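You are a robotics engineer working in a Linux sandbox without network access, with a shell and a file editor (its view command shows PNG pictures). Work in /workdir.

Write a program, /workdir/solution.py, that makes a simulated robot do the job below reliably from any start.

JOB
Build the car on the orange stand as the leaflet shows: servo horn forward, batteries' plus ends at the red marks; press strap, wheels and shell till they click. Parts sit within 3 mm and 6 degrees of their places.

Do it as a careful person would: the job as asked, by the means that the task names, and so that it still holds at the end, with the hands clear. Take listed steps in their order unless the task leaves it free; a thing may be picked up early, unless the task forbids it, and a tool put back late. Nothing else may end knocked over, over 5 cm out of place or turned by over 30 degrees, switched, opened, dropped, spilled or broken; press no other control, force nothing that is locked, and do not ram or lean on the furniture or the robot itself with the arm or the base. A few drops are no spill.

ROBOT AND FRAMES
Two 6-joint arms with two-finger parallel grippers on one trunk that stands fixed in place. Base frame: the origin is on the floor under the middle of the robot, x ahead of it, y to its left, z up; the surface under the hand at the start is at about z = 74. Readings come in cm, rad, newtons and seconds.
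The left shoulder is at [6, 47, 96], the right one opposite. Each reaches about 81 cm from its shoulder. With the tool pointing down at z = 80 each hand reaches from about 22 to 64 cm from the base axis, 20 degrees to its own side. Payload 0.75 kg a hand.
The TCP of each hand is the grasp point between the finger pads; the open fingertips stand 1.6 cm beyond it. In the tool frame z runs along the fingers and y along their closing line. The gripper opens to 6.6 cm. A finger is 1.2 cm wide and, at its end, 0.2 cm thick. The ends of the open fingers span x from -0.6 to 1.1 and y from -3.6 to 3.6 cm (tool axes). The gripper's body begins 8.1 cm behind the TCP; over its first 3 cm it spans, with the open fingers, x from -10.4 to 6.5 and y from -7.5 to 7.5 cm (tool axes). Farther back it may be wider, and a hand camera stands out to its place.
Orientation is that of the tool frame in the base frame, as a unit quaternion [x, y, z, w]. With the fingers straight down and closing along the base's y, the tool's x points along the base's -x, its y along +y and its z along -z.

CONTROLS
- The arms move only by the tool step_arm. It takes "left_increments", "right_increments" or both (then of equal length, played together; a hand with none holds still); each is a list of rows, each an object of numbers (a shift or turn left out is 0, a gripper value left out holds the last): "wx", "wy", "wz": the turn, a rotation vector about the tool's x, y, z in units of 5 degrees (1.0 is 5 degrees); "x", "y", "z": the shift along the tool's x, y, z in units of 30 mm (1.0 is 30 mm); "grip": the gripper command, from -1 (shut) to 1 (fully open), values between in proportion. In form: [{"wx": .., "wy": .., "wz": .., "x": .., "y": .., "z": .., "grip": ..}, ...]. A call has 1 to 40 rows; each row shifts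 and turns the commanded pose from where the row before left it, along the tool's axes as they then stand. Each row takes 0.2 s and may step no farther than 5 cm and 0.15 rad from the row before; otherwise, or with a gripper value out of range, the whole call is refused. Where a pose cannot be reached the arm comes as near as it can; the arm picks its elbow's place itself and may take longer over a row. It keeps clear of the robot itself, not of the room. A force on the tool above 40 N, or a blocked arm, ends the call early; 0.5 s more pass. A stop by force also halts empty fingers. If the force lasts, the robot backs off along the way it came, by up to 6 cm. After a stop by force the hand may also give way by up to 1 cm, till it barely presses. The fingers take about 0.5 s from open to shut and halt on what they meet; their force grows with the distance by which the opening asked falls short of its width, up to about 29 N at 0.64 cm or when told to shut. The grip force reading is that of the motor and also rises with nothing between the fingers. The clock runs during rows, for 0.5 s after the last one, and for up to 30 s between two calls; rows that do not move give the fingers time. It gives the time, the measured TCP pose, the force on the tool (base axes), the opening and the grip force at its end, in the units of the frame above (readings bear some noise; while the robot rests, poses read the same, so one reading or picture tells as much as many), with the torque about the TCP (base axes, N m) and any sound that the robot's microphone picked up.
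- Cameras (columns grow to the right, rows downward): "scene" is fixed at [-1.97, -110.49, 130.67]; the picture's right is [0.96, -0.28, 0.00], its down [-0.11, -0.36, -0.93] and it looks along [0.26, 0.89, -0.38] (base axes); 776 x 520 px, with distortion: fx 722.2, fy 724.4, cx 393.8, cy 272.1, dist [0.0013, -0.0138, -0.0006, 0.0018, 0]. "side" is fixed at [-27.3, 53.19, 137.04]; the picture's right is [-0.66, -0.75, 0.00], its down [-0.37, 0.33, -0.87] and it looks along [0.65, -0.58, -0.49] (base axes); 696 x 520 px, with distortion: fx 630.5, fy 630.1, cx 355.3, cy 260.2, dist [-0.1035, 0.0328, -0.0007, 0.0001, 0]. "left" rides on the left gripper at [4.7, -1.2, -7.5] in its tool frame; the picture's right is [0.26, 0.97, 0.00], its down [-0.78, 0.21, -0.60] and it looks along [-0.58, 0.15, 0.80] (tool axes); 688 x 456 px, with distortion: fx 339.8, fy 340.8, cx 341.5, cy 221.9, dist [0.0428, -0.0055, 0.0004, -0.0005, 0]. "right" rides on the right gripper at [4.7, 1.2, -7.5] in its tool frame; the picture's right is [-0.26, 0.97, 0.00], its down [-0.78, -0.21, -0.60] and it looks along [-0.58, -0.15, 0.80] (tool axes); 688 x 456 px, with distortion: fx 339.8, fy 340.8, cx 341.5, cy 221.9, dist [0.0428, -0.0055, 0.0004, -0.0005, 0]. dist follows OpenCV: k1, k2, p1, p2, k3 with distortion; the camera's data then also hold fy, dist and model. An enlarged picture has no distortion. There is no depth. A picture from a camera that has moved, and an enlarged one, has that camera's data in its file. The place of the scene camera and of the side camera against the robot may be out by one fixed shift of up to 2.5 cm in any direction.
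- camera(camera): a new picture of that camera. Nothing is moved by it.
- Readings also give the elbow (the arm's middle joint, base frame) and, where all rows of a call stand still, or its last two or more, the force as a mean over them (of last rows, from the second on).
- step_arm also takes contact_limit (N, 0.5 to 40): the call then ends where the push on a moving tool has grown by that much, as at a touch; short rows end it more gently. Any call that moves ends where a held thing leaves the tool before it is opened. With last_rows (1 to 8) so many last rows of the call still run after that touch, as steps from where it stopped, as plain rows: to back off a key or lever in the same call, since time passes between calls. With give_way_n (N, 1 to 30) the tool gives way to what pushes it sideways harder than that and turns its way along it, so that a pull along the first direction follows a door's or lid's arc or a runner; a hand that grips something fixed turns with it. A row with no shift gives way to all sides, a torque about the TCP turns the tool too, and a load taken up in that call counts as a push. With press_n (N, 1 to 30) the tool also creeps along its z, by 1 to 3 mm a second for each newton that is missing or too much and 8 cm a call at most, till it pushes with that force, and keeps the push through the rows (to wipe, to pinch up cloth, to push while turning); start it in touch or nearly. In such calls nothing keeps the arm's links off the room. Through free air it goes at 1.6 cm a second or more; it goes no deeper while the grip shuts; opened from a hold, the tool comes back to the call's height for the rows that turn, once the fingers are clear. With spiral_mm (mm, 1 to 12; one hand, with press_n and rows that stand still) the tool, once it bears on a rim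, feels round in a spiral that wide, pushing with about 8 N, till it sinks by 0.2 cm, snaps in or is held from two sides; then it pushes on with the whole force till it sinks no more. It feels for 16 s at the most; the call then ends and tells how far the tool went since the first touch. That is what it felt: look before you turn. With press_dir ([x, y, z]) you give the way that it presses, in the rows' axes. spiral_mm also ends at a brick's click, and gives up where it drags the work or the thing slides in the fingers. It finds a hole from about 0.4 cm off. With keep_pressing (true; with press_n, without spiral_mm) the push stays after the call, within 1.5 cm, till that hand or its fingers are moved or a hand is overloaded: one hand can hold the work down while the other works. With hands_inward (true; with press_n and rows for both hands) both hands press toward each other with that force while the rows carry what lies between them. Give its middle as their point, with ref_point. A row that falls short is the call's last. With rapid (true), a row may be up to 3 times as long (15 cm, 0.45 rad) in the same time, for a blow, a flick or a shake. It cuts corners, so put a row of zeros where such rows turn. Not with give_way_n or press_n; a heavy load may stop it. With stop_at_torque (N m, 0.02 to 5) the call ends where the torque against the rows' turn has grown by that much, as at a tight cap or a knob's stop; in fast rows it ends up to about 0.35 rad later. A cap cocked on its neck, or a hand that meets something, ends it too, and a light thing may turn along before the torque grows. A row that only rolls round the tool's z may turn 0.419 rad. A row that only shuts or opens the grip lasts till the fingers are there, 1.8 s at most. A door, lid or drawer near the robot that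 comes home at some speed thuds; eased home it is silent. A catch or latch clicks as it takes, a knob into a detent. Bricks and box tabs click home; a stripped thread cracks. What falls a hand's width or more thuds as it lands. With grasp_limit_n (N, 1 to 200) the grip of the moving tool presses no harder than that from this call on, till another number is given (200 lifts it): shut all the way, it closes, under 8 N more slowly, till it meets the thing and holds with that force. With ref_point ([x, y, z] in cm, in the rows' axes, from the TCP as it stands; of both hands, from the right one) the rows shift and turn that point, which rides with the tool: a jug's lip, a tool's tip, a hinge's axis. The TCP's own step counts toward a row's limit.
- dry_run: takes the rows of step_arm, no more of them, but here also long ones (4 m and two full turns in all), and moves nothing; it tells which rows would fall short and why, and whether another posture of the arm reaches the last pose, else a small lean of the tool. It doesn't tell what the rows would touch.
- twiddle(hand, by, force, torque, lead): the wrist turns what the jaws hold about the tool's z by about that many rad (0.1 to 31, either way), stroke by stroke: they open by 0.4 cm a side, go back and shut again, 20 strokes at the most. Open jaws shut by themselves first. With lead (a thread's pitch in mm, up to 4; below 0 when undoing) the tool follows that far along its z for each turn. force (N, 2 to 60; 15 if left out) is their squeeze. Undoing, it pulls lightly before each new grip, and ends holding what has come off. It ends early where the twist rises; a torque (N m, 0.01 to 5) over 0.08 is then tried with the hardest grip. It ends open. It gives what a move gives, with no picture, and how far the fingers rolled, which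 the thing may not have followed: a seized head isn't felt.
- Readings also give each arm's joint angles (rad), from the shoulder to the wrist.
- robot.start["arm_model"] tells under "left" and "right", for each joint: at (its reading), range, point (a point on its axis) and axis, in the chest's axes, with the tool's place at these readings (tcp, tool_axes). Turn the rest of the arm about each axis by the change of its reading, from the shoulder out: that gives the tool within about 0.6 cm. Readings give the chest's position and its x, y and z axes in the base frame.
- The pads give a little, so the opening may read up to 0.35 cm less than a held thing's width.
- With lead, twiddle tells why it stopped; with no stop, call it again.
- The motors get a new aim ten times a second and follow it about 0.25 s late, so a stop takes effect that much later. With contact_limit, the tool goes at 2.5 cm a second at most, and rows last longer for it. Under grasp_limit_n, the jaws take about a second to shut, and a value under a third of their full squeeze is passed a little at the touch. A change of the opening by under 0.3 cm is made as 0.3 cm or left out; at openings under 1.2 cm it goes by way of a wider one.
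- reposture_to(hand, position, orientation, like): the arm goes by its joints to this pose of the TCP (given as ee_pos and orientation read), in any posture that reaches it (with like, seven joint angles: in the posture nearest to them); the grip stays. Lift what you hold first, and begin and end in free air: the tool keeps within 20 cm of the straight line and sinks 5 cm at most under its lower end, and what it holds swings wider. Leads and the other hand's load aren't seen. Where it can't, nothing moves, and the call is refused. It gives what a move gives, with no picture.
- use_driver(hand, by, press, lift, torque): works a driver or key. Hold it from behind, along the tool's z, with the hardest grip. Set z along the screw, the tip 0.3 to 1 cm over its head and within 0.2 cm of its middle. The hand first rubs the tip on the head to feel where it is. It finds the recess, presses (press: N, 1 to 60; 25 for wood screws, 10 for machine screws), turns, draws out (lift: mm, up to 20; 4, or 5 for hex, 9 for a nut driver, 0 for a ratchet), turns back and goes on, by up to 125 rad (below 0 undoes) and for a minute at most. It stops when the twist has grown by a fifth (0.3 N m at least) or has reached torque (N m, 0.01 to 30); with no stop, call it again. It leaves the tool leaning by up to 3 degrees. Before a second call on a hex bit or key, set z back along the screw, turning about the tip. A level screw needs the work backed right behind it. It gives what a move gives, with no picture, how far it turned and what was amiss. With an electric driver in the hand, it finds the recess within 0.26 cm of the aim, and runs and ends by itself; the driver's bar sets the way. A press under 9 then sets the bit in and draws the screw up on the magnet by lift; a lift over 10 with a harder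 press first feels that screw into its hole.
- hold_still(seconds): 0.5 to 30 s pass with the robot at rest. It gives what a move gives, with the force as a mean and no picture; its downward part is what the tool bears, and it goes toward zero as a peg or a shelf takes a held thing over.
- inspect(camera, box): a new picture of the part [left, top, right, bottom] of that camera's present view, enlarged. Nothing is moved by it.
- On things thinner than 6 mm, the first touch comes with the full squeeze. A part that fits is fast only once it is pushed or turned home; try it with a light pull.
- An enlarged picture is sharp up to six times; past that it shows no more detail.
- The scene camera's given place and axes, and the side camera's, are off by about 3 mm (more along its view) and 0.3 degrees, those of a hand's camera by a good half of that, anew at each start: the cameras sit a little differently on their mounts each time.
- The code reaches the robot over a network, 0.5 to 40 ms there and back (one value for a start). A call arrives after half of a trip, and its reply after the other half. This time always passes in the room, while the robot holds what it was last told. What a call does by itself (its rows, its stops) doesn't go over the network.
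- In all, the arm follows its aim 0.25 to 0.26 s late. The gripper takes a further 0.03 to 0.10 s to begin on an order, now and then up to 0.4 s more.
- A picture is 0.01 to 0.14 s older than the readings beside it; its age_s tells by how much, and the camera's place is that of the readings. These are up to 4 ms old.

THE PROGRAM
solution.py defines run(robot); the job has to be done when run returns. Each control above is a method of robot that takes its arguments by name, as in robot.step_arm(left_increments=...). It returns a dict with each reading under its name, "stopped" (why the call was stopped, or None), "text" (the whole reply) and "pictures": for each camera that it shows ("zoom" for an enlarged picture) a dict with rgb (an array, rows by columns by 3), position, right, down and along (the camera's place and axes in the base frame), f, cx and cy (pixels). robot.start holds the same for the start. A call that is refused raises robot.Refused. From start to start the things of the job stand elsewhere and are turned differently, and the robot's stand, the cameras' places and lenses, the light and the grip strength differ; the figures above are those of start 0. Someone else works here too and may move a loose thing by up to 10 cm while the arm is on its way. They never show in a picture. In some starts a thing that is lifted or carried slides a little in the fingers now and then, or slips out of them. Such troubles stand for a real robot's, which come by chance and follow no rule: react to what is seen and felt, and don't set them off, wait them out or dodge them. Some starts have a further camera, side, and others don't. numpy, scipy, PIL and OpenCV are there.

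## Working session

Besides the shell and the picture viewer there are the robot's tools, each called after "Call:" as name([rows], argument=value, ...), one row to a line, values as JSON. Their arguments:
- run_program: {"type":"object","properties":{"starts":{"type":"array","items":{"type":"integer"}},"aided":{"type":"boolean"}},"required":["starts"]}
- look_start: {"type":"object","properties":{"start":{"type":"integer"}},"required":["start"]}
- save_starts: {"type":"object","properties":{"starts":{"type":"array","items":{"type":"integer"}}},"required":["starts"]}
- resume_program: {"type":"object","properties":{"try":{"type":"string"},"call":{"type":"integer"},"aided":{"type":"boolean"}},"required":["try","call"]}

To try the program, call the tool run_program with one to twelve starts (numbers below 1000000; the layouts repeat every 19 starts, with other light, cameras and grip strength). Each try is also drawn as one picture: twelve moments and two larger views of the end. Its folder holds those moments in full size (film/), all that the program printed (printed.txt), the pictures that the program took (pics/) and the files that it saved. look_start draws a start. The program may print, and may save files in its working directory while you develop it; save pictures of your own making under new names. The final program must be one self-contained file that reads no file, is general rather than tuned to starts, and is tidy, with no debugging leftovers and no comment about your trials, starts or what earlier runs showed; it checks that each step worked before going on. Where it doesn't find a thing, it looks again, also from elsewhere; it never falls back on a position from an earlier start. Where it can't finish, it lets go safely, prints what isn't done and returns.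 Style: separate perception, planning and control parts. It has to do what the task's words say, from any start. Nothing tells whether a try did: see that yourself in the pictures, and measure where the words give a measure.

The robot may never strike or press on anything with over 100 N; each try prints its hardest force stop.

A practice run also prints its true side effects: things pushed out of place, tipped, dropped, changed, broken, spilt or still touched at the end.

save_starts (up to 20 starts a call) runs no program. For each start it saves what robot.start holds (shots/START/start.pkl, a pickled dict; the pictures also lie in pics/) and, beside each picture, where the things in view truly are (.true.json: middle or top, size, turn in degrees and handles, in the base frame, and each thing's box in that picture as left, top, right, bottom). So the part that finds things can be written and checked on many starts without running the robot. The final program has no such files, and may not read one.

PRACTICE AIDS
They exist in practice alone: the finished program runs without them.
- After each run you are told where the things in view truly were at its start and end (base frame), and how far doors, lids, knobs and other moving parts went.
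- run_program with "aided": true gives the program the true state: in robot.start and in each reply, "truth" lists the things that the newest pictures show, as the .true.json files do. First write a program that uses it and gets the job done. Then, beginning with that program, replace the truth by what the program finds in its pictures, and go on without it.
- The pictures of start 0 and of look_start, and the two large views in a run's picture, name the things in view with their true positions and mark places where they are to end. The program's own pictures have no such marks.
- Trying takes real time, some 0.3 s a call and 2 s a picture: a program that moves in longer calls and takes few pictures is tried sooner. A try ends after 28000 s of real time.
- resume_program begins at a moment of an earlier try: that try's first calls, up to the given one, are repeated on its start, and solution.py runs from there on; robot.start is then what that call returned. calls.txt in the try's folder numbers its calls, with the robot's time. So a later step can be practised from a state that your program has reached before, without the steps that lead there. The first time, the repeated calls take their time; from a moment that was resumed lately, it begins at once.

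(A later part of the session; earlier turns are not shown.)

```bash
cd /workdir; ls; ls dev dev/src; wc -l dev/src/*; cat solution.py | head -30
```

```text
dev
pics
runs
shots
solution.py
src
start0
dev:
__pycache__
ax.py
base.py
bd.py
build.py
c_chassis.py
c_fing.py
c_parts.py
c_parts2.py
calib.py
chassis.pkl
dl.py
dr.py
ed.py
em.py
fingers.pkl
grid0.py
h1.py
h2.py
hs.py
hy.py
hy2.py
k.py
kp.py
ld.py
lst.py
m1.py
m_left.png
m_right.png
m_scene.png
mont.py
o1.py
o10.py
o2.py
o3.py
o4.py
o5.py
o6.py
o7.py
o8.py
o9.py
ortho.py
p1.py
p_motor.png
p_servo.png
p_shell.png
p_strap.png
parts3.pkl
pl.py
pl2.py
rm.py
rt.py
s.png
s2.png
sheet.py
show.py
sm.py
sol_033.py
src_ctx4
src_ctx5
src_ctx6
src_ctx7
src_ctx8
survey3.pkl
sysid.py
sysid2.py
t1.py
t2.py
t3.py
t4.py
t5.py
t6.py
t7.py
tj.py
tr.py
ws.py
x1.py
x2.py
x3.py
x4.py
xb.py
import sys; sys.path.insert(0,'/workdir/dev')
from x3 import run, CFG, PER, x1
x1.WALL[0]=800
PER.update({8:dict(only=['wheel']),4:dict(only=['shell'],times=4,limit=4,modes=('late','late','hover')),5:dict(only=['battery']),6:dict(only=['motor','strap','servo'])})ls: cannot access 'dev/src': No such file or directory
wc: 'dev/src/*': No such file or directory
```

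```bash
cd /workdir/dev; cat src/60_job.py
```

```text
cat: src/60_job.py: No such file or directory
```

```bash
cd /workdir; wc -l src/*; cat src/60_job.py
```

```text
    83 src/00_head.py
    13 src/10_const.py
    95 src/15_shapes.py
   106 src/16_models.py
   129 src/17_kinds.py
   180 src/20_camera.py
   119 src/25_fit.py
   181 src/27_find.py
   260 src/28_scene.py
   125 src/30_kinematics.py
   307 src/35_plan.py
   225 src/50_arm.py
   480 src/60_job.py
  2303 total
class Hands:
    """Both arms. One works while the other is parked."""

    def __init__(self, robot, scene):
        self.arms = self.right, self.left = Arm(robot, "right"), Arm(robot, "left")
        self.scene = scene
        self.active = None

    @property
    def other(self):
        return self.left if self.active is self.right else self.right

    def use(self, arm):
        if self.active is not arm:
            if self.active is not None:
                self.park()
                arm.read(self.active.reply)
            self.active = arm
            arm.sync()

    def park(self):
        self.travel(self.active, pointing_down((30, self.active.sign * 46, TABLE_Z + 23)))

    def travel(self, arm, goal, load=None, opening=None):
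        """Goes to a tool pose round everything known; `load` is the part in the hand."""
        self.use(arm)
        points = hand_points(max(arm.opening, opening or 0))
        if load is not None:
            points = np.vstack([points, carry(load.held, load.kind.shape.corners[::3])])
        path = route(arm, arm.tool, goal, points, self.scene.obstacles(load), load is not None)
        if path is None:
            raise Setback("there is no clear way for the hand")
        arm.follow(path, opening=opening)

    def look_at(self, arm, spot, unlike=None):
        """A view of the spot from some way off; None if the arm cannot get one."""
        tool = vantage(arm, np.asarray(spot, float), self.scene.obstacles(), unlike)
        if tool is None:
            return None
        self.travel(arm, tool, opening=FULL_OPENING)
        return arm.look()[0]


# ======================================================================================
# Control: looking about
# ======================================================================================

class Scout:
    """Takes the hand cameras to where they can fill in the scene."""
    LOOKS = 12

    def __init__(self, hands):
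        self.hands, self.scene = hands, hands.scene
        self.chance = np.random.default_rng(0)

    def survey(self):
        hands, scene = self.hands, self.scene
        for arm in hands.arms:
            arm.sync()
        for arm in hands.arms:
            arm.look()
            arm.follow(between(arm.joints, arm.calibration.joints(pointing_down((33, arm.sign * 34, TABLE_Z + 24)))))
            self.measure_fingers(arm)
        hands.active = hands.left
        views = self.find_stand(hands.right) + self.find_stand(hands.left)
        scene.fixtures.append((LEAFLET, find_leaflet(views, scene.stand)))
        note("leaflet", (inverse(scene.stand) @ scene.fixtures[-1][1])[:2, 3], yaw_of(scene.fixtures[-1][1]) / DEG)  #D
        for view in views[::-1]:
            scene.note_mat(view)
            scene.note_racks(view)
        self.search(*KINDS)
        front = hands.look_at(hands.active, carry(scene.stand, (-14, 4, -CHASSIS_HEIGHT)))
        if front is not None:
            scene.note_mat(front)

    @staticmethod
    def measure_fingers(arm):
        tips = [carry(arm.tool, list(itertools.product((-1.4, 1.1), sided(side, 3, 4.2), (-1.8, 0.4)))) for side in (-1, 1)]
        zooms = arm.look(*tips)[1:]
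        for view in zooms:
            view.frame, view.hand = arm.calibration.mount, []
        mount, score = find_fingers(zooms, arm.opening)
        note("fingers", arm.side, difference(mount, arm.calibration.mount)[:3], score)  #D
        if score > 0.5:
            arm.calibration.mount = mount

    def find_stand(self, arm):
        """Finds the stand or, if the other arm has, makes this arm's count of the grid's squares agree with it."""
        views, scene = [], self.scene
        spot = None if scene.stand is None else scene.stand[:3, 3]
        for y in (-16, -29, -4, 8, 21):
            if spot is None:
                self.hands.travel(arm, pointing_down((34, y, TABLE_Z + 24), lean=8 * DEG))
                views += arm.look()
                spot = next(iter(blobs(views[-1], "orange", TABLE_Z + 0.5, (6, 200), [])), None)
        for ahead, aside in ((-2, 5), (-2, 12), (-5, 0), (1, 8), (-5, 16)) if spot is not None else ():
            scene.fixtures.append((LEAFLET_ZONE, pose((*spot[:2], TABLE_Z))))
            wide = self.hands.look_at(arm, (spot[0] + ahead, spot[1] + arm.sign * aside, TABLE_Z + 3))
            scene.fixtures.pop()
            spots = [] if wide is None else blobs(wide, "orange", TABLE_Z + 0.5, (3, 200), [])
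            if not spots:
                continue
            views.append(wide)
            spot = np.mean([other for other in spots if np.linalg.norm(other - spots[0]) < 12], axis=0)
            rough = recognise([wide], STAND, np.r_[spot[:2], TABLE_Z], [pose(CHASSIS_HEIGHT * Z)], [], finalists=4).frame
            prior = stiffness((1, 1, 0.03), np.array([0.1, 0.1, 3]) * DEG)
            seen = Sighting([arm.zoom(wide, carry(rough, STAND.corners))], STAND, rough, prior, [], 0.2)
            note("stand", arm.side, seen)  #D
            if seen.beats(0.55, 0.5, 0.5):
                scene.stand = seen.frame if scene.stand is None else scene.stand
                shift = GRID * np.round((scene.stand - seen.frame)[:3, 3] / GRID)
                arm.calibration.origin += shift
                for view in views:
                    view.reframe(pose(shift))
                return views
        raise Setback("the stand is not to be seen")

    @staticmethod
    def enlarge(arm, wide, kind, middle, extra=0.0):
        reach = 1.5 * kind.shape.radius * np.array([1, 1, 0.5]) + extra
        return arm.zoom(wide, middle + reach * np.vstack([np.eye(3), -np.eye(3)]))

    def notice(self, arm, wide, kinds):
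        """Adds to the scene the parts of these kinds that a view shows lying flat."""
        scene = self.scene
        scene.note_mat(wide)
        scene.note_racks(wide)
        for kind in kinds:
            ready = kind not in (BATTERIES, WHEELS) or scene.has_racks(kind)
            for spot in scene.spots(wide, kind)[:6] if ready and scene.missing(kind) else ():
                if scene.missing(kind) and not hidden(wide, spot[None], scene.shapes(), 0.3)[0]:
                    scene.parts += filter(None, [scene.identify(self.enlarge(arm, wide, kind, scene.floor(spot) + Z), kind, spot)])

    def notice_askew(self, arm, wide, kind):
        """Looks from a second side at what else in a view may be a part of this kind."""
        scene = self.scene
        spots = scene.spots_on_chassis(wide, kind)[:2] + scene.spots(wide, kind)[:2]
        for spot, first in [(spot, self.enlarge(arm, wide, kind, spot, 1.0)) for spot in spots]:
            for arm in (self.hands.active, self.hands.other) if scene.missing(kind) else ():
                second = self.hands.look_at(arm, spot, first)
                if second is not None:
                    scene.parts += filter(None, [scene.identify_askew([first, self.enlarge(arm, second, kind, spot, 1.0)], kind, spot)])
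                    break

    def search(self, *kinds):
        """Looks where most is still unseen until all parts of these kinds are found, first where one was lost."""
        hands, scene, hint = self.hands, self.scene, self.scene.last_seen.get(kinds[0])
        centre, spread = (carry(scene.stand, (-4, 6, 0)), 24) if hint is None else (hint, 10)
        odds = scene.vacant() / (1 + (np.linalg.norm((scene.cells - centre)[..., :2], axis=-1) / spread) ** 2) ** 2
        odds *= 0.2 + 0.8 * cv2.dilate(scene.bare.astype(np.uint8), np.ones((21, 21), np.uint8))
        for look in range(self.LOOKS):
            if not any(scene.missing(kind) for kind in kinds):
                return
            scores = cv2.blur(odds, (41, 21)) * np.where(scene.cells[..., 1] * hands.active.sign > -6, 1, 0.6)
            cell = np.unravel_index((scores * self.chance.uniform(0.9, 1, scores.shape)).argmax(), scores.shape)
            spot = hint if hint is not None and not look else scene.cells[cell]
            arm = hands.active if spot[1] * hands.active.sign > -6 else hands.other
            wide = hands.look_at(arm, spot)
            note(" search", [kind.name for kind in kinds if scene.missing(kind)], spot[:2], arm.side, wide is not None)  #D
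            odds *= 1 - 0.7 * np.exp(-(np.linalg.norm(scene.cells - spot, axis=-1) / 8) ** 2)
            if wide is not None:
                KEEP.append(("search", "motor", wide, pose(spot)))  #D
                self.notice(arm, wide, kinds)
                odds[scene.in_sight(wide)] *= 0.05
                if hint is not None and scene.missing(kinds[0]):
                    self.notice_askew(arm, wide, kinds[0])

    def sight_again(self, arm, part):
        wide = arm.look()[0]
        self.scene.note_mat(wide)
        return self.scene.identify(self.enlarge(arm, wide, part.kind, part.middle), part.kind, part.middle, part)

    def check_source(self, move):
        """Looks at the part from just above it, and if need be from one side too. True if it lies about where the move
        expects it, None if it is not to be seen."""
        arm, part, above = move.arm, move.part, move.arm.tool
        found = self.sight_again(arm, part)
        aside = None if found else side_glance(arm, self.scene.obstacles())
        if aside is not None:
            self.hands.travel(arm, aside)
            found = self.sight_again(arm, part)
            self.hands.travel(arm, above)
        if found is None:
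            return None
        part.frame, part.propped = found.frame, found.propped
        source = part.kind.twin_near(part.frame, move.source)
        change, move.source = difference(source, move.source), source
        return np.linalg.norm(change[:3]) < 1.0 and np.linalg.norm(change[3:]) < 12 * DEG

    def check_hold(self, move):
        """Measures how the part lies in the hand, and returns the views."""
        arm, part = move.arm, move.part
        if not arm.holds(move.grip):
            raise Setback(f"the {part.kind.name} has left the hand")
        wide = arm.look()[0]
        tool = wide.frame @ inverse(arm.calibration.mount)
        fellows = [other.frame for other in self.scene.parts if other.kind is part.kind and other is not part]
        wide.hand = [(finger_mask(move.grip.width), tool)] + [(part.kind.backdrop, frame) for frame in fellows]
        zoom = arm.zoom(wide, carry(tool @ part.held, 1.5 * part.kind.shape.corners))
        seen = find_held(zoom, part, tool)
        KEEP.append(("hold", part.kind.name, zoom, seen.frame, tool @ part.held))  #D
        change = difference(inverse(tool) @ seen.frame, part.held); note("  hold", change[:3], change[3:] / DEG, seen.edges, seen.colours, seen.visible)  #D
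        if seen.edges < 0.45:
            raise Setback(f"the {part.kind.name} is not to be seen in the hand")
        part.frame = spokes_up_front([zoom], seen.frame, seen.frame) if part.kind is WHEELS else seen.frame
        part.held = inverse(tool) @ part.frame
        if part.frame is not seen.frame:
            raise Setback("the wheel is the wrong way round in the hand")
        return [wide, zoom]

    def sight_seats(self, arm, parts):
        """Sights parts near their seats from here and from one side. Each view is set right by the stand in it."""
        scene, looks = self.scene, []
        for tool in (None, side_glance(arm, scene.obstacles())):
            if tool is not None:
                self.hands.travel(arm, tool)
            views = arm.look(*[carry(part.frame, 1.5 * part.kind.shape.corners) for part in parts])
            looks.append((scene.note_stand(views[:2]), views[1:]))
        for stand, zooms in looks:
            for zoom in zooms:
                zoom.reframe(scene.stand @ inverse(stand))
        sightings = {part: scene.find_near([zooms[k] for _, zooms in looks], part) for k, part in enumerate(parts)}
        for k, part in enumerate(parts): KEEP.extend(("seat", part.kind.name, zooms[k], sightings[part].frame) for _, zooms in looks)  #D
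        return sightings


# ======================================================================================
# Control: the job
# ======================================================================================

class Lost(Setback):
    """A part is not where it was thought to be."""

    def __init__(self, part):
        super().__init__(f"the {part.kind.name} is not where it was")
        self.part = part


class Builder:
    ATTEMPTS = 14
    PUSHES = 8, 11, 14, 17, 20, 24
    FEELERS = 0.08 * np.array([[(0, 0), (0, 0), (1, 0), (-1, 0)], [(0, 0), (0, 1), (0, -1), (0, 0)],
                               [(0, 0), (1, 1), (-1, -1), (1, -1)], [(0, 0), (-1, 1), (2, 0), (-2, 0)]])

    def __init__(self, robot):
        self.scene = Scene()
        self.hands = Hands(robot, self.scene)
        self.scout = Scout(self.hands)
        self.move = None

    def build(self):
        """Works at the first step that is not done, until none is left."""
        self.scout.survey()
        attempts, setback = dict.fromkeys(STEPS, 0), None
        while self.scene.undone():
            step = self.scene.undone()[0]
            attempts[step] += 1
            if attempts[step] > self.ATTEMPTS:
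                raise Setback(f"{step.title}: {setback or 'it does not sit right'}")
            try:
                if setback is not None:
                    self.recover(setback)
                setback = None
                if self.move is None and not self.scene.loose(step.kind):
                    self.scout.search(step.kind)
                if step in self.scene.undone():
                    self.advance(step)
            except Setback as trouble:
                note("!!", type(trouble).__name__, trouble, "call", len(TRACE))  #D
                setback = trouble

    def advance(self, step):
        """Makes one move towards a step, or goes on with the one that is under way."""
        if self.move is None:
            move = plan_move(self.scene, step, self.hands.arms, self.hands.active)
            if move is None:
                for part in self.scene.loose(step.kind):
                    part.barred = []
                    if not (part.propped and part.kind is WHEELS):
                        self.scene.forget(part)
                raise Setback(f"no {step.kind.name} can be reached")
            note("##", step.title, move.arm.side, move.step is not None, "from", move.source[:3, 3], "to", move.target[:3, 3], "cost", move.cost, "call", len(TRACE))  #D
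            self.pick(move)
        if self.move.step is None:
            self.set_down(self.move)
        else:
            self.fit(self.move)

    def recover(self, setback):
        """Gets the hand free after a setback. A part that is gone is sought; one that gives trouble twice is laid down."""
        arm, move = self.hands.active, self.move
        arm.sync()
        lost = setback.part if isinstance(setback, Lost) else None
        if move is not None and arm.holds(move.grip):
            move.mishaps += 1
            if move.mishaps > 1:
                self.give_up(move)
        elif move is not None:
            lost, self.move = move.part, None
            lost.frame, lost.held = arm.tool @ lost.held, None
        if arm.tool[2, 3] < TABLE_Z + CHASSIS_HEIGHT + 4:
            arm.slide(raised_pose(arm, arm.tool, 2.5))
        if lost in self.scene.parts:
            self.scene.forget(lost)
            self.scout.search(lost.kind)
            if self.scene.missing(lost.kind) and isinstance(setback, Lost):
                self.scene.parts.append(lost)

    def give_up(self, move):
        """Turns a move into one that lays the part down again."""
        target = plan_put_down(self.scene, move)
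        move.target = move.landing = move.source if target is None else target
        move.step = None

    # ---- taking a part and putting it down

    def pick(self, move):
        arm, part, grip = move.arm, move.part, move.grip
        self.hands.travel(arm, move.source @ grip.frame @ pose(-3.5 * Z), opening=FULL_OPENING)
        there = self.scout.check_source(move)
        if there is None:
            raise Lost(part)
        if not there:
            raise Setback(f"the {part.kind.name} has moved")
        tool = move.source @ grip.frame
        opening = widest_opening(tool, grip, self.scene.obstacles(part))
        arm.slide(tool @ pose(-2.3 * Z), opening)
        approach = Approach(arm, tool, -tool[:3, 2])
        part.barred.append(tool)
        approach.rehearse(1.2)
        for tries_left in (2, 1, 0):
            if not approach.settle(np.array([0.15, min(0.12, (opening - grip.width) / 3), 0.1]) + 0.02 * (2 - tries_left)):
                if approach.gap > 0.4 or not (tries_left or approach.within(0.3)):
                    raise Setback(f"the fingers do not get round the {part.kind.name}")
                if tries_left:
                    continue
            arm.set_opening(0)
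            note("  grasp", arm.opening, grip.width, "from", opening, approach.error @ tool[:3, :3])  #D
            if not arm.holds(grip):
                arm.set_opening(opening)
                raise Setback(f"the fingers missed the {part.kind.name}")
            if approach.gap > -0.14 or not tries_left:
                break
            arm.set_opening(opening)
        offset = difference(inverse(arm.tool) @ move.source, inverse(grip.frame)) * (1, 0, 1, 0, 1, 0)
        part.held, part.barred, self.move = nudged(inverse(grip.frame), offset), [], move
        arm.slide(raised_pose(arm, arm.tool, 2.2))

    def let_go(self, move):
        arm, part = move.arm, move.part
        part.frame, part.held, self.move = move.landing, None, None
        arm.set_opening(max(arm.opening + 0.33, widest_opening(arm.tool, move.grip, self.scene.obstacles(part), LET_GO, part.kind.berth)))
        arm.slide(raised_pose(arm, arm.tool, 3.0))
        arm.set_opening(FULL_OPENING)

    def set_down(self, move):
        arm, part = move.arm, move.part
        self.hands.travel(arm, raised_pose(arm, move.target @ inverse(part.held), 2.3), part)
        self.scout.check_hold(move)
        approach = Approach(arm, move.target @ inverse(part.held), Z)
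        approach.rehearse(1.2)
        approach.settle(0.2)
        part.propped = part.propped and part.kind.misfit(move.target, move.source) < 0.6
        self.let_go(move)

    # ---- fitting a part

    def fit(self, move):
        arm, part, step, kind = move.arm, move.part, move.step, move.part.kind
        entry = self.scene.stand[:3, :3] @ step.entry
        hover = shifted(move.target @ inverse(part.held), (kind.lead + 0.45) * entry)
        self.hands.travel(arm, raised_pose(arm, hover, 1.5), part)
        for feelers in self.FEELERS:
            arm.slide(shifted(move.target @ inverse(part.held), (kind.lead + 0.45) * entry))
            stand = self.scene.note_stand(self.scout.check_hold(move))
            move.target = kind.twin_near(stand @ step.release, move.target)
            approach = Approach(arm, move.target @ inverse(part.held), entry)
            note("  room", hand_room(approach.goal, move.grip.width, self.scene.obstacles(part)), strain(arm, approach.goal))  #D
            if hand_room(approach.goal, move.grip.width, self.scene.obstacles(part)) < kind.berth - 0.14 or strain(arm, approach.goal) == np.inf:
                break
            arm.heard = ""
            self.guarded(move, approach.rehearse, kind.lead + 0.1)
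            if self.peck(move, approach, feelers) if kind.poise is None else self.lay_in(move, approach):
                self.let_go(move)
                return self.confirm(arm, part, step)
            approach.stroke(kind.lead + 1.2, kind.lead + 0.5)
        move.mishaps += 1
        raise Setback(f"the {kind.name} does not go in")

    @staticmethod
    def guarded(move, action, *arguments):
        """A stop by force only cuts the action short, as long as the part is still held."""
        try:
            action(*arguments)
        except Interrupted as stop:
            note("    stop", stop)  #D
            if not move.arm.holds(move.grip):
                raise
            move.arm.sync()

    def peck(self, move, approach, feelers):
        """Pecks round the seat until the part is in its mouth, and takes it home. False if it would not go."""
        arm, kind, entry = move.arm, move.part.kind, approach.back
        sideways = np.array([self.scene.stand[:3, 0], np.cross(entry, self.scene.stand[:3, 0])])
        for feeler in feelers:
            self.guarded(move, approach.rehearse, kind.lead + 0.1)
            self.guarded(move, approach.stroke, kind.lead + 1.2, kind.mouth / 3, feeler @ sideways)
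            note("    peck", approach.error, approach.misses[-2:])  #D
            self.guarded(move, arm.push, -5 * entry)
            note("    push", approach.error, arm.reply[arm.side + "_force"], arm.heard)  #D
            for force in self.PUSHES if kind.clicks else ():
                if approach.gap < kind.mouth and not arm.clicked:
                    self.guarded(move, arm.push, -force * entry)
                    note("    press", force, approach.error, arm.reply[arm.side + "_force"], arm.heard)  #D
            arm.hold()
            if arm.clicked or approach.gap < kind.mouth and (not kind.clicks or self.is_fast(move, approach)):
                return True
        return False

    def is_fast(self, move, approach):
        """Tries with a light pull whether a part that gave no click holds all the same."""
        deepest = approach.gap
        self.guarded(move, move.arm.stroke, shifted(move.arm.tool, 0.7 * approach.back))
        note("    pull", approach.error)  #D
        move.arm.hold()
        return approach.gap < min(deepest, 0.15) + 0.15

    @staticmethod
    def lay_in(move, approach):
        """Lowers a tilted part into its bay and eases its low end against the stop there. False if it did not get there."""
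        arm, heel = move.arm, -unit(move.target[:3, 0] * (1, 1, 0))
        for _ in range(2):
            if not approach.settle((0.1, 0.1, 0.15), 4):
                continue
            for force in (3, 5, 7):
                if force < 7 or approach.error @ heel < 0.12:
                    arm.push(force * heel)
                    note("    heel", force, approach.error @ np.c_[heel, np.cross(Z, heel), Z])  #D
            arm.hold()
            along, across, above = approach.error @ np.c_[heel, np.cross(Z, heel), Z]
            note("    laid", along, across, above)  #D
            if 0.03 < along < 0.38 and abs(across) < 0.12 and -0.14 < above < 0.26:
                return True
        return False

    def confirm(self, arm, part, step):
        """Unless it has clicked, looks at the part just fitted and at its fellows. One that is not right counts as loose."""
        scene, kind = self.scene, part.kind
        part.step, part.frame, part.propped = step, scene.stand @ step.seat, True
        if arm.clicked:
            return
        fellows = [other for other in scene.parts if other.kind is kind and other.step and not kind.clicks and other is not part]
        for other, seen in self.scout.sight_seats(arm, [part] + fellows).items():
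            note("  seated", other.step.title, (inverse(scene.stand) @ seen.frame)[:3, 3] - other.step.seat[:3, 3], kind.misfit(seen.frame, other.frame), seen.edges, seen.colours, seen.visible, TRUTH(other))  #D
            if seen.visible < 0.15:
                continue
            if not seen.beats(0.5, 0.2, 0.15):
                scene.forget(other)
            elif kind.misfit(seen.frame, other.frame) > kind.play:
                other.step, other.frame = None, seen.frame

    def withdraw(self):
        """Lays down whatever is in the hand, and gets the hands clear."""
        if self.move is not None:
            self.give_up(self.move)
            self.set_down(self.move)
        if self.hands.active is not None:
            self.hands.park()


def run(robot):
    builder = Builder(robot)
    for task in (builder.build, builder.withdraw):
        try:
            task()
        except (Setback, robot.Refused) as trouble:
            print("Stopped:", trouble)
    undone = [step.title for step in builder.scene.undone()]
    print("Not done: " + ", ".join(undone) if undone else "The car is built.")
    return builder  #D
```

```bash
cd /workdir; cat src/28_scene.py; cat src/27_find.py
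```

```text
# ======================================================================================
# Perception: what is where
# ======================================================================================

def find_fingers(views, opening):
    """The camera's pose from the fingertips, as views of the open fingers show it. Their frames are the stated one."""
    fingers = Shape(finger_solids(opening)[::2])
    knuckles = [(Shape(finger_solids(opening)[1::2], -0.6), np.eye(4))]
    starts = [pose(shift) for shift in np.vstack([np.zeros(3), 0.3 * np.eye(3), -0.3 * np.eye(3)])]
    fits = [fit_shape(views, fingers, start, stiffness(0.3, 0.4 * DEG), knuckles, 0.35, np.eye(4)) for start in starts]
    frame, score, _ = max(fits, key=lambda fit: fit[1])
    return inverse(frame) @ views[0].frame, score


def find_leaflet(views, stand):
    """The leaflet's pose behind the stand that best parts what looks like paper from what looks like mat."""
    eyes, points, votes = [], [], []
    for view in views:
        rows, columns = np.mgrid[2:view.height:5, 2:view.width:5].reshape(2, -1)
        spots = view.on_plane(np.c_[columns, rows], TABLE_Z)
        local = carry(inverse(stand), spots)
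        near = (np.abs(local[:, 0] - 12) < 7) & (np.abs(local[:, 1]) < 34)
        near[near] = ~hidden(view, spots[near], [(STAND, stand)])
        eyes.append(view.frame[:3, 3]), points.append(spots[near])
        votes.append((0.3 + 0.7 * colours(view)["paper"] - 1.3 * colours(view)["mat"])[rows, columns][near])

    def frame(place):
        return stand @ flat_pose(place[0], place[1], -CHASSIS_HEIGHT, place[2] * DEG)

    def score(place):
        local = inverse(frame(place))
        return sum(vote[LEAFLET.hides(carry(local, eye), carry(local, spots))].sum() for eye, spots, vote in zip(eyes, points, votes))

    place = np.array([11.0, 0, 0])
    for span in (8, 3, 1.5):
        for axis in (1, 0, 2):
            place = max((place + step * np.eye(3)[axis] for step in sorted(np.linspace(-span, span, 13), key=abs)), key=score)
    return frame(place)


def spokes_up_front(views, frame, before=None):
    """A wheel's pose turned so that its spokes are on the side where a view shows them; its other face is dark.
    Where no view shows a face, they stay on the side where they were before."""
    turned = frame @ flat_pose(0, 0, 0, math.pi)
    view = max(views, key=lambda view: abs(unit(carry(inverse(frame), view.frame[:3, 3]))[1]))
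    eye = carry(inverse(frame), view.frame[:3, 3])
    if abs(unit(eye)[1]) < 0.15:
        return turned if before is not None and frame[:3, 1] @ before[:3, 1] < 0 else frame
    angles = np.linspace(0, math.pi, 40)
    rim = np.c_[np.cos(angles), 0 * angles, np.sin(angles)] * np.sign(eye[2])
    face, wall = (np.percentile(sample(paint_map(view, "grey"), view.project(carry(frame, np.vstack(
        [radius * rim + 0.48 * np.sign(eye[1]) * Y for radius in radii])))), share)
        for radii, share in (((0.6, 0.7, 0.78), 75), ((0.95, 1.05), 50)))
    note("   spokes", float(face - wall), eye[1])  #D
    return frame if (face - wall > 0.2) == (eye[1] > 0) else turned


def refit(views, shape, frame, prior, obstacles, steps):
    """A sighting of a shape near a pose, sought from each of these steps. The farther off, the crisper it has to be."""
    def merit(fit):
        step = difference(fit[0], frame)
        return fit[2] - 0.15 * (np.linalg.norm(step[:3]) + min(shape.radius, 2) * np.linalg.norm(step[3:]))

    best = max((fit_shape(views, shape, nudged(frame, step), prior, obstacles, 0.25) for step in steps), key=merit)
    return Sighting(views, shape, best[0], prior, obstacles, 0.05)


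def find_held(view, part, tool):
    """Sights a part between the fingers, where it can slide and swivel but not move along their closing line."""
    axes = tool[:3, :3]
    prior = stiffness((0.2, 0.04, 0.12), np.array([1, 3, 1.5]) * DEG, axes)
    steps = [np.r_[axes @ (x, 0, z), swivel * DEG * axes[:, 1]]
             for x, z, swivel in itertools.product((-0.3, 0, 0.3), (-0.25, 0, 0.25, 0.5), (-10, 0, 10))]
    return max((refit([view], shape, tool @ part.held, prior, [], steps) for shape in part.kind.gripped), key=lambda seen: seen.crispness)


class Part:
    """`propped` tells that it does not simply lie flat, `held` is its pose in the hand, `step` is set once it is seated,
    and `barred` are the tool poses at which it could not be taken."""

    def __init__(self, kind, frame, propped=False):
        self.kind, self.frame, self.propped = kind, frame, propped
        self.step = self.held = None
        self.barred = []

    @property
    def middle(self):
        return carry(self.frame, self.kind.shape.middle)


class Scene:
    CELL = 0.5

    def __init__(self):
        self.stand = None
        self.fixtures = [(PLINTH, np.eye(4))]
        self.racks = []
        self.parts = []
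        self.last_seen = {}
        axes = [np.arange(low, high, self.CELL) for low, high in REACHABLE.T]
        self.cells = np.stack(np.meshgrid(*axes, [TABLE_Z], indexing="ij"), -1)[:, :, 0]
        self.bare = np.zeros(self.cells.shape[:2], bool)

    def shapes(self, *without):
        return [(part.kind.shape, part.frame) for part in self.parts if part not in without]

    def obstacles(self, *without):
        stand = [] if self.stand is None else [(STAND, self.stand)]
        return stand + self.fixtures + self.racks + self.shapes(*without)

    def loose(self, kind):
        return [part for part in self.parts if part.kind is kind and part.step is None]

    def forget(self, part):
        self.parts.remove(part)
        self.last_seen[part.kind] = part.middle

    def undone(self):
        return [step for step in STEPS if not any(part.step is step for part in self.parts)]

    def note_seated(self, part):
        """A part that needs no press may have fallen right into a seat."""
        kind = part.kind
        for step in self.undone():
            if step.kind is kind and not kind.clicks and kind.misfit(part.frame, self.stand @ step.seat) < kind.play:
                part.step, part.frame = step, self.stand @ step.seat

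    def missing(self, kind):
        return sum(step.kind is kind for step in STEPS) - sum(part.kind is kind for part in self.parts)

    def has_racks(self, kind):
        shape, count = (WHEEL_RACK, 2) if kind is WHEELS else (BATTERY_RACK, 1)
        return sum(known is shape for known, _ in self.racks) == count

    def on_chassis(self, spot):
        local = carry(inverse(self.stand), spot)
        return abs(local[0]) < 7.5 and abs(local[1]) < 4 and local[2] > -1

    def by_stand(self, spot):
        return (np.abs(carry(inverse(self.stand), spot)[:2]) < (10, 7)).all()

    def floor(self, spot):
        """The point under a spot on which a part would lie."""
        for height, supports in ((0.53, [(STAND, self.stand)]), (0.4, self.racks)):
            if any(shape.depth(carry(inverse(frame), (*spot[:2], TABLE_Z + 0.2))) < 0 for shape, frame in supports):
                return np.r_[spot[:2], TABLE_Z + height]
        return np.r_[spot[:2], TABLE_Z]

    def vacant(self, *without):
        """The cells where nothing is known to stand."""
        points = self.cells + 0.3 * Z
        return np.all([shape.bounds.depth(carry(inverse(frame), points)) > 0.15 for shape, frame in self.obstacles(*without)], axis=0)

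    def in_sight(self, view):
        """The cells where a view would show a small part whole."""
        points = self.cells + 0.8 * Z
        local = carry(inverse(view.frame), points)
        seen = (local[..., 2] > 1) & (np.linalg.norm(local, axis=-1) < 42) & view.inside(view.pixels(local), 10)
        seen[seen] = ~hidden(view, points[seen], [])
        seen = cv2.erode(seen.astype(np.uint8), np.ones((7, 7), np.uint8)) > 0
        seen[seen] = ~hidden(view, points[seen], self.obstacles())
        return seen

    def note_mat(self, view):
        local = carry(inverse(view.frame), self.cells)
        pixels = view.pixels(local)
        self.bare |= (local[..., 2] > 1) & view.inside(pixels, 4) & (sample(cv2.blur(colours(view)["mat"], (5, 5)), pixels) > 0.4)

    def note_racks(self, view):
        """Finds racks. A wheel is taken to stand in each cradle, spokes outward, until a close look tells more."""
        cells = blobs(view, "yellow", TABLE_Z + 1, BATTERIES.areas, self.obstacles())
        for kind, shape, areas, least in ((BATTERIES, BATTERY_RACK, (40, 130), 0.25), (WHEELS, WHEEL_RACK, (12, 60), 0.7)):
            spots = blobs(view, "rack", TABLE_Z + 0.4, areas, self.obstacles(), self.racks)
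            for spot in spots + ([np.median(cells, axis=0)] if shape is BATTERY_RACK and len(cells) > 2 else []):
                if self.has_racks(kind):
                    break
                seen = recognise([view], shape, np.r_[spot[:2], TABLE_Z], [np.eye(4)], self.obstacles())
                note("   rack", areas, seen)  #D
                if seen.beats(0.85, least, 0.5):
                    outward = seen.frame[:3, 1] @ (seen.frame - self.stand)[:3, 3] > 0
                    frame = seen.frame @ flat_pose(0, 0, 0, 0 if outward else math.pi)
                    self.racks.append((shape, frame))
                    if shape is WHEEL_RACK:
                        self.parts += [Part(WHEELS, frame @ pose((0, y, 1.63)), propped=True) for y in (-2.3, 2.3)]

    def note_stand(self, views):
        """The stand's pose by one arm's present views, which cancels the error in that camera's place."""
        prior = stiffness((0.15, 0.15, 0.03), np.array([0.05, 0.05, 0.3]) * DEG)
        frame, score, _ = fit_shape(views, STAND, self.stand, prior, self.shapes(), 0.15)
        note("  stand", difference(frame, self.stand)[:3], yaw_of(frame) / DEG, score)  #D
        if score < 0.5:
            return self.stand
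        self.stand = nudged(self.stand, 0.4 * difference(frame, self.stand))
        for part in self.parts:
            if part.step is not None:
                part.frame = self.stand @ part.step.seat
        return frame

    def spots(self, view, kind):
        """Places in a view where a part of this kind may be that is not known yet."""
        height = TABLE_Z + max(0.9, kind.shape.middle[2] + kind.rests[0][2, 3])
        return blobs(view, kind.paint, height, kind.areas, self.obstacles(), self.racks if kind is WHEELS else [])

    def spots_on_chassis(self, view, kind):
        """Places on the chassis where a view shows more of a kind's paint than the known things account for."""
        alike = [(shape if shape is kind.shape else shape.painted(kind.paint), frame) for shape, frame in self.obstacles()
                 if shape is kind.shape or kind.paint in shape.paints]
        return [spot for spot in blobs(view, kind.paint, self.stand[2, 3] + 1, kind.areas, [], alike) if self.on_chassis(spot)]

    def sight_lying(self, views, kind, spot, rests, obstacles, finalists):
        """A sighting of a part that lies in one of these ways on whatever is under it."""
        floor = self.floor(spot)
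        seen = recognise(views, kind.shape, floor, rests, obstacles, finalists=finalists)
        under = self.floor(carry(seen.frame, kind.shape.middle))
        return seen if under[2] == floor[2] else recognise(views, kind.shape, under, rests, obstacles, finalists=finalists)

    def identify(self, view, kind, spot, known=None):
        """The part that an enlarged view shows at a spot, or None. `known` is the one that was there before."""
        obstacles, sightings, fallen = self.obstacles(known), [], kind in self.last_seen
        if known is not None and known.propped:
            steps = [np.r_[0.4 * shift, 0, 0, 0] for shift in (0 * X, X, Y, -X, -Y)]
            sightings.append(refit([view], kind.shape, known.frame, stiffness((0.1, 0.1, 0.03), 1.5 * DEG), obstacles, steps))
        for rests, finalists in ((kind.rests[:1], 3), (kind.rests[1:], 5)):
            settled = any(seen.merit > 1.3 and (seen.edges > 0.88 or not fallen) for seen in sightings)
            if rests and not settled and not self.on_chassis(spot):
                sightings.append(self.sight_lying([view], kind, spot, rests, obstacles, finalists))
        seen = max(sightings, key=lambda seen: seen.merit)
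        note("   see", kind.name, seen)  #D
        KEEP.append(("identify", kind.name, view, seen.frame, spot))  #D
        edges, visible = (0.55, 0.3) if known is not None else (0.78 if fallen else 0.55, 0.55)
        if not seen.beats(edges, 0.1, visible) or seen.merit < 0.88:
            return None
        frame = spokes_up_front([view], seen.frame, known and known.frame) if kind is WHEELS else seen.frame
        return Part(kind, frame, known is not None and known.propped and seen is sightings[0])

    def identify_askew(self, views, kind, spot):
        """The part that enlarged views from two sides show near a spot, lying on anything and anyhow; or None."""
        known = self.obstacles()
        covers = known + [(kind.backdrop, part.frame) for part in self.parts if part.kind is kind]
        sightings = [seen for seen in recognise_askew(views, kind, spot, covers)
                     if -0.3 < room(carry(seen.frame, np.vstack([kind.shape.middles, kind.shape.corners])), 0, known) < 1.0]
        seen = askew = max(sightings, key=lambda seen: seen.merit + seen.crispness, default=None)
        note("   askew", kind.name, seen, LAST.get("truth") and [(t["centre"], t["tilt"], t["yaw"]) for t in LAST["truth"] if kind.name in t["name"].split()[-1]])  #D
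        KEEP.extend(("askew", kind.name, view, pose(spot) if seen is None else seen.frame, spot, [(p.kind.name, p.frame) for p in self.parts], self.stand, self.racks) for view in views)  #D
        if askew is not None and askew.frame[2, 3] < self.stand[2, 3] - 1:
            flat = self.sight_lying(views, kind, carry(askew.frame, kind.shape.middle), kind.rests, covers, 5)
            seen = flat if flat.merit > askew.merit - 0.05 else askew
            note("   askew flat", flat, seen is flat)  #D
        if seen is None or not seen.beats(0.55, 0.1, 0.3) or seen.merit < 0.88:
            return None
        part = Part(kind, spokes_up_front(views, seen.frame) if kind is WHEELS else seen.frame, seen is askew)
        self.note_seated(part)
        return part

    def find_near(self, views, part):
        """Sights a part that may sit askew near its pose on the chassis."""
        steps = [np.r_[shift, 0, 0, 0] for shift in 0.4 * np.array([0 * Z, Z, Z + X, Z - X, Z + Y, Z - Y, 2 * Z])]
        return refit(views, part.kind.shape, part.frame, stiffness(0.2, 5 * DEG), self.obstacles(part), steps)


# ======================================================================================
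# Perception: finding things by their colours
# ======================================================================================

def mat_colour(view):
    image = cv2.GaussianBlur(view.rgb, (0, 0), 1.0)[::3, ::3].astype(np.float32)
    red, green, blue = cv2.split(image)
    on_mat = (blue > 1.12 * red) & (green > 1.06 * red) & (blue < 1.7 * red) & (green > 60)
    return np.median(image[on_mat], axis=0) if on_mat.mean() > 0.02 else MAT_COLOUR


def band(values, *limits):
    """Rises from 0 to 1 between the first two limits, and falls again between any further two."""
    return np.interp(values, limits, (0, 1, 1, 0)[:len(limits)]).astype(np.float32)


def likeness(rgb, mat):
    """For each paint, how much each pixel looks like it, with the mat as the standard of colour."""
    image = rgb.astype(np.float32) * (MAT_COLOUR / mat / MAT_COLOUR[2]) + 0.02
    hue, depth, light = cv2.split(cv2.cvtColor(image, cv2.COLOR_RGB2HSV))
    hue, blueness = wrap(hue - 120, 360) + 120, band(1 - image[..., 1] / image[..., 2], 0.125, 0.175)
    pale, dim = 1 - band(depth, 0.13, 0.21), 1 - band(depth, 0.3, 0.5)
    return {
        "red": band(hue, -30, -18, 11, 18) * band(depth, 0.3, 0.45) * band(light, 0.2, 0.3),
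        "orange": band(hue, 3, 10, 26, 32) * band(depth, 0.45, 0.58) * band(light, 0.15, 0.25),
        "yellow": band(hue, 34, 41, 60, 70) * band(depth, 0.42, 0.55) * band(light, 0.35, 0.5),
        "brass": band(hue, 20, 30, 60, 75) * band(depth, 0.12, 0.25),
        "blue": band(hue, 195, 203, 235, 250) * blueness * band(depth, 0.2, 0.28) * band(light, 0.22, 0.32),
        "white": pale * band(light, 0.6, 0.9),
        "paper": (1 - band(depth, 0.2, 0.3)) * (1 - band(hue, 100, 180)) * band(light, 0.5, 0.7),
        "grey": np.maximum(pale, dim * (1 - band(light, 0.5, 0.7))) * band(light, 0.15, 0.3),
        "tyre": dim * (1 - band(light, 0.7, 0.95)),
        "rack": dim * (1 - band(light, 0.52, 0.68)),
        "black": (1 - band(light, 0.28, 0.5)) * (1 - band(depth, 0.5, 0.7)),
        "mat": band(hue, 165, 185, 225, 240) * band(depth, 0.08, 0.15, 0.4, 0.5) * band(light, 0.4, 0.55) * (1 - blueness)}


def colours(view):
    if "colours" not in view.maps:
        view.maps["colours"] = likeness(cv2.GaussianBlur(view.rgb, (0, 0), 0.7), view.mat)
    return view.maps["colours"]


def hidden(view, points, obstacles, margin=0.0):
    covered = np.zeros(len(points), bool)
    for shape, frame in [*view.hand, *obstacles]:
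        local = inverse(frame)
        eye = carry(local, view.frame[:3, 3])
        targets = eye + shape.span * (carry(local, points) - eye)
        near = np.nonzero(shape.bounds.hides(eye, targets, -0.7) & ~covered)[0]
        covered[near] = shape.hides(eye, targets[near], min(shape.slack, -margin) if margin else shape.slack)
    return covered


def blobs(view, paint, height, areas, obstacles, flat=()):
    """Middles of the patches of a paint whose area at that height is within the range, largest first.
    What obstacles hide is left out, and so is what shows against the `flat` things."""
    rows, columns = np.nonzero(colours(view)[paint][::2, ::2] > 0.5)
    if not len(rows):
        return []
    points = view.on_plane(2.0 * np.c_[columns, rows], height)
    usable = (points[:, :2] > REACHABLE[0]).all(1) & (points[:, :2] < REACHABLE[1]).all(1)
    usable[usable] = ~hidden(view, points[usable], obstacles, 0.25)
    usable[usable] = ~hidden(view, view.on_plane(2.0 * np.c_[columns, rows][usable], TABLE_Z), flat, 0.25)
    rows, columns, points = rows[usable], columns[usable], points[usable]
    marks = np.zeros((view.height // 2 + 1, view.width // 2 + 1), np.uint8)
    marks[rows, columns] = 1
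    labels = cv2.connectedComponents(cv2.dilate(marks, np.ones((3, 3), np.uint8)))[1][rows, columns]
    sizes = (2 * carry(inverse(view.frame), points)[:, 2] / view.f) ** 2
    found = [(sizes[labels == label].sum(), points[labels == label].mean(0)) for label in np.unique(labels)]
    return [middle for area, middle in sorted(found, key=lambda pair: -pair[0]) if areas[0] < area < areas[1]]


class Patch:
    """The part of a view round a place, against which paintings of a shape are matched."""
    RADIUS = 26

    def __init__(self, view, shape, middle, slide, obstacles):
        self.view, self.shape = view, shape
        depth = carry(inverse(view.frame), middle)[2]
        slant = np.linalg.norm(middle - view.frame[:3, 3]) / depth
        self.scale = self.RADIUS * depth / (shape.radius * view.f * slant)
        self.slide = int(slide * self.RADIUS / shape.radius) + 1
        self.size = 2 * (self.RADIUS + 4)
        span = self.size + 2 * self.slide
        self.corner = view.project(middle) - span / 2 / self.scale
        pixels = self.corner + np.stack(np.meshgrid(np.arange(span), np.arange(span)), -1) / self.scale
        flat = pixels.reshape(-1, 2)
        self.seen = (view.inside(flat) & ~hidden(view, view.on_plane(flat, middle[2]), obstacles)).reshape(span, span)
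        smooth = cv2.GaussianBlur(view.rgb, (0, 0), max(0.5, 0.4 / self.scale))
        self.likeness = likeness(sample(smooth, pixels), view.mat)
        self.evidence = {paint: ((self.likeness[paint] - 0.3 - 0.5 * self.likeness["mat"]) / 0.7 * self.seen).astype(np.float32)
                         for paint in shape.paints}

    def painting(self, frame):
        """For each pixel the number of the paint that the shape shows there, or -1."""
        canvas = np.full((self.size, self.size), -1, np.int16)
        offsets = self.view.project(carry(frame, self.shape.corners)) - self.view.project(carry(frame, self.shape.middle))
        pixels = np.round((offsets * self.scale + self.size / 2) * 16).astype(np.int32)
        middles = carry(frame, self.shape.middles)
        for k in np.argsort(middles[:, 2] - 0.1 * np.linalg.norm(middles - self.view.frame[:3, 3], axis=1)):
            outline = cv2.convexHull(pixels[self.shape.first_corner[k]:self.shape.first_corner[k + 1]])
            cv2.fillConvexPoly(canvas, outline, self.shape.paints.index(self.shape.solids[k].paint), shift=4)
        return canvas

    def match(self, frame):
        """The pose slid sideways to where the colours agree best, and the evidence for it."""
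        canvas = self.painting(frame)
        scores = sum(cv2.matchTemplate(self.evidence[paint], (canvas == k).astype(np.float32), cv2.TM_CCORR)
                     for k, paint in enumerate(self.shape.paints))
        _, score, _, place = cv2.minMaxLoc(scores)
        middle = carry(frame, self.shape.middle)
        pixel = self.corner + (np.array(place) + self.size / 2) / self.scale
        return shifted(frame, self.view.on_plane(pixel, middle[2])[0] - middle), score

    def agreement(self, frame):
        """How well the visible part of the shape has its colours (1 at best), and how much of it is visible."""
        canvas, inner = self.painting(frame), np.s_[self.slide:-self.slide, self.slide:-self.slide]
        visible = np.count_nonzero(self.seen[inner] & (canvas >= 0))
        score = sum(self.evidence[paint][inner][canvas == k].sum() for k, paint in enumerate(self.shape.paints))
        return score / max(visible, 1), visible / max(np.count_nonzero(canvas >= 0), 1)


class Sighting:
    """A fitted pose with the share of its outline on edges, the agreement of its colours, and the share in view."""

    def __init__(self, views, shape, start, prior, obstacles, reach):
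        self.frame, self.edges, self.crispness = fit_shape(views, shape, start, prior, obstacles, reach)
        patches = [Patch(view, shape, carry(self.frame, shape.middle), 0, obstacles) for view in views]
        self.colours, self.visible = max((patch.agreement(self.frame) for patch in patches), key=lambda pair: pair[1])
        self.merit = self.edges + self.colours

    def beats(self, edges, colours, visible):
        return self.edges > edges and self.colours > colours and self.visible > visible

    def __str__(self): return "%s yaw %d up %.2f  %.2f %.2f %.2f" % (self.frame[:3, 3], yaw_of(self.frame) / DEG, self.frame[2, 2], self.edges, self.colours, self.visible)  #D


ON_TABLE = stiffness((1, 1, 0.01), (0.2 * DEG, 0.2 * DEG, 20 * DEG))


def recognise(views, shape, spot, rests, obstacles, prior=ON_TABLE, finalists=3):
    """The best sighting of a shape that lies near a spot in one of these ways, turned anyhow."""
    frames = [flat_pose(*spot, yaw) @ rest for rest in rests for yaw in np.arange(0, 360, 12) * DEG]
    frames = [shifted(frame, (spot - carry(frame, shape.middle)) * (1, 1, 0)) for frame in frames]
    middle = np.mean([carry(frame, shape.middle) for frame in frames], axis=0)
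    patch = Patch(views[-1], shape, middle, 0.2 + 0.9 * shape.radius, obstacles)
    chosen = []
    for frame, _ in sorted((patch.match(patch.match(frame)[0]) for frame in frames), key=lambda pair: -pair[1]):
        if len(chosen) < finalists and all(np.linalg.norm(difference(frame, other)[3:]) > 30 * DEG for other in chosen):
            turned = (patch.match(nudged(frame, np.r_[0, 0, 0, 0, 0, yaw * DEG])) for yaw in (0, -3, 3, -6, 6))
            chosen.append(max(turned, key=lambda pair: pair[1])[0])
    return max((Sighting(views, shape, frame, prior, obstacles, 0.2 + 0.08 * shape.radius) for frame in chosen),
               key=lambda sighting: sighting.merit)


def recognise_askew(views, kind, spot, obstacles):
    """Sightings from two sides of a part that lies near a spot in any attitude."""
    shape, eyes = kind.shape, np.array([view.frame[:3, 3] for view in views])
    patches = [Patch(view, shape, spot, 1.5 + 0.6 * shape.radius, obstacles) for view in views]

    def match(frame):
        slid, scores = zip(*(patch.match(frame) for patch in patches))
        sights = unit([carry(other, shape.middle) for other in slid] - eyes)
        across = np.eye(3) - sights[:, :, None] * sights[:, None]
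        middle = np.linalg.solve(across.sum(0), np.einsum("kij,kj->i", across, eyes))
        miss = np.linalg.norm(across[0] @ (middle - eyes[0]))
        return shifted(frame, middle - carry(frame, shape.middle)), sum(scores) * tukey(miss, 0.4 * shape.radius)

    def best(frames):
        return sorted(map(match, frames), key=lambda pair: -pair[1])

    chosen = []
    for frame, _ in best(frame for frame, _ in best(pose(spot - way @ shape.middle, way) for way in kind.attitudes())[:150]):
        if len(chosen) < 10 and all(kind.misfit(frame, other) > 0.5 * shape.radius for other in chosen):
            chosen.append(frame)
    for span in (9 * DEG, 5 * DEG, 3 * DEG):
        chosen = [best(nudged(frame, np.r_[0, 0, 0, span * axis]) for axis in (0 * X, X, Y, Z, -X, -Y, -Z))[0][0] for frame in chosen]
    return [Sighting(views, shape, frame, stiffness(0.5, 10 * DEG), obstacles, 0.2 + 0.06 * shape.radius) for frame in chosen]
```

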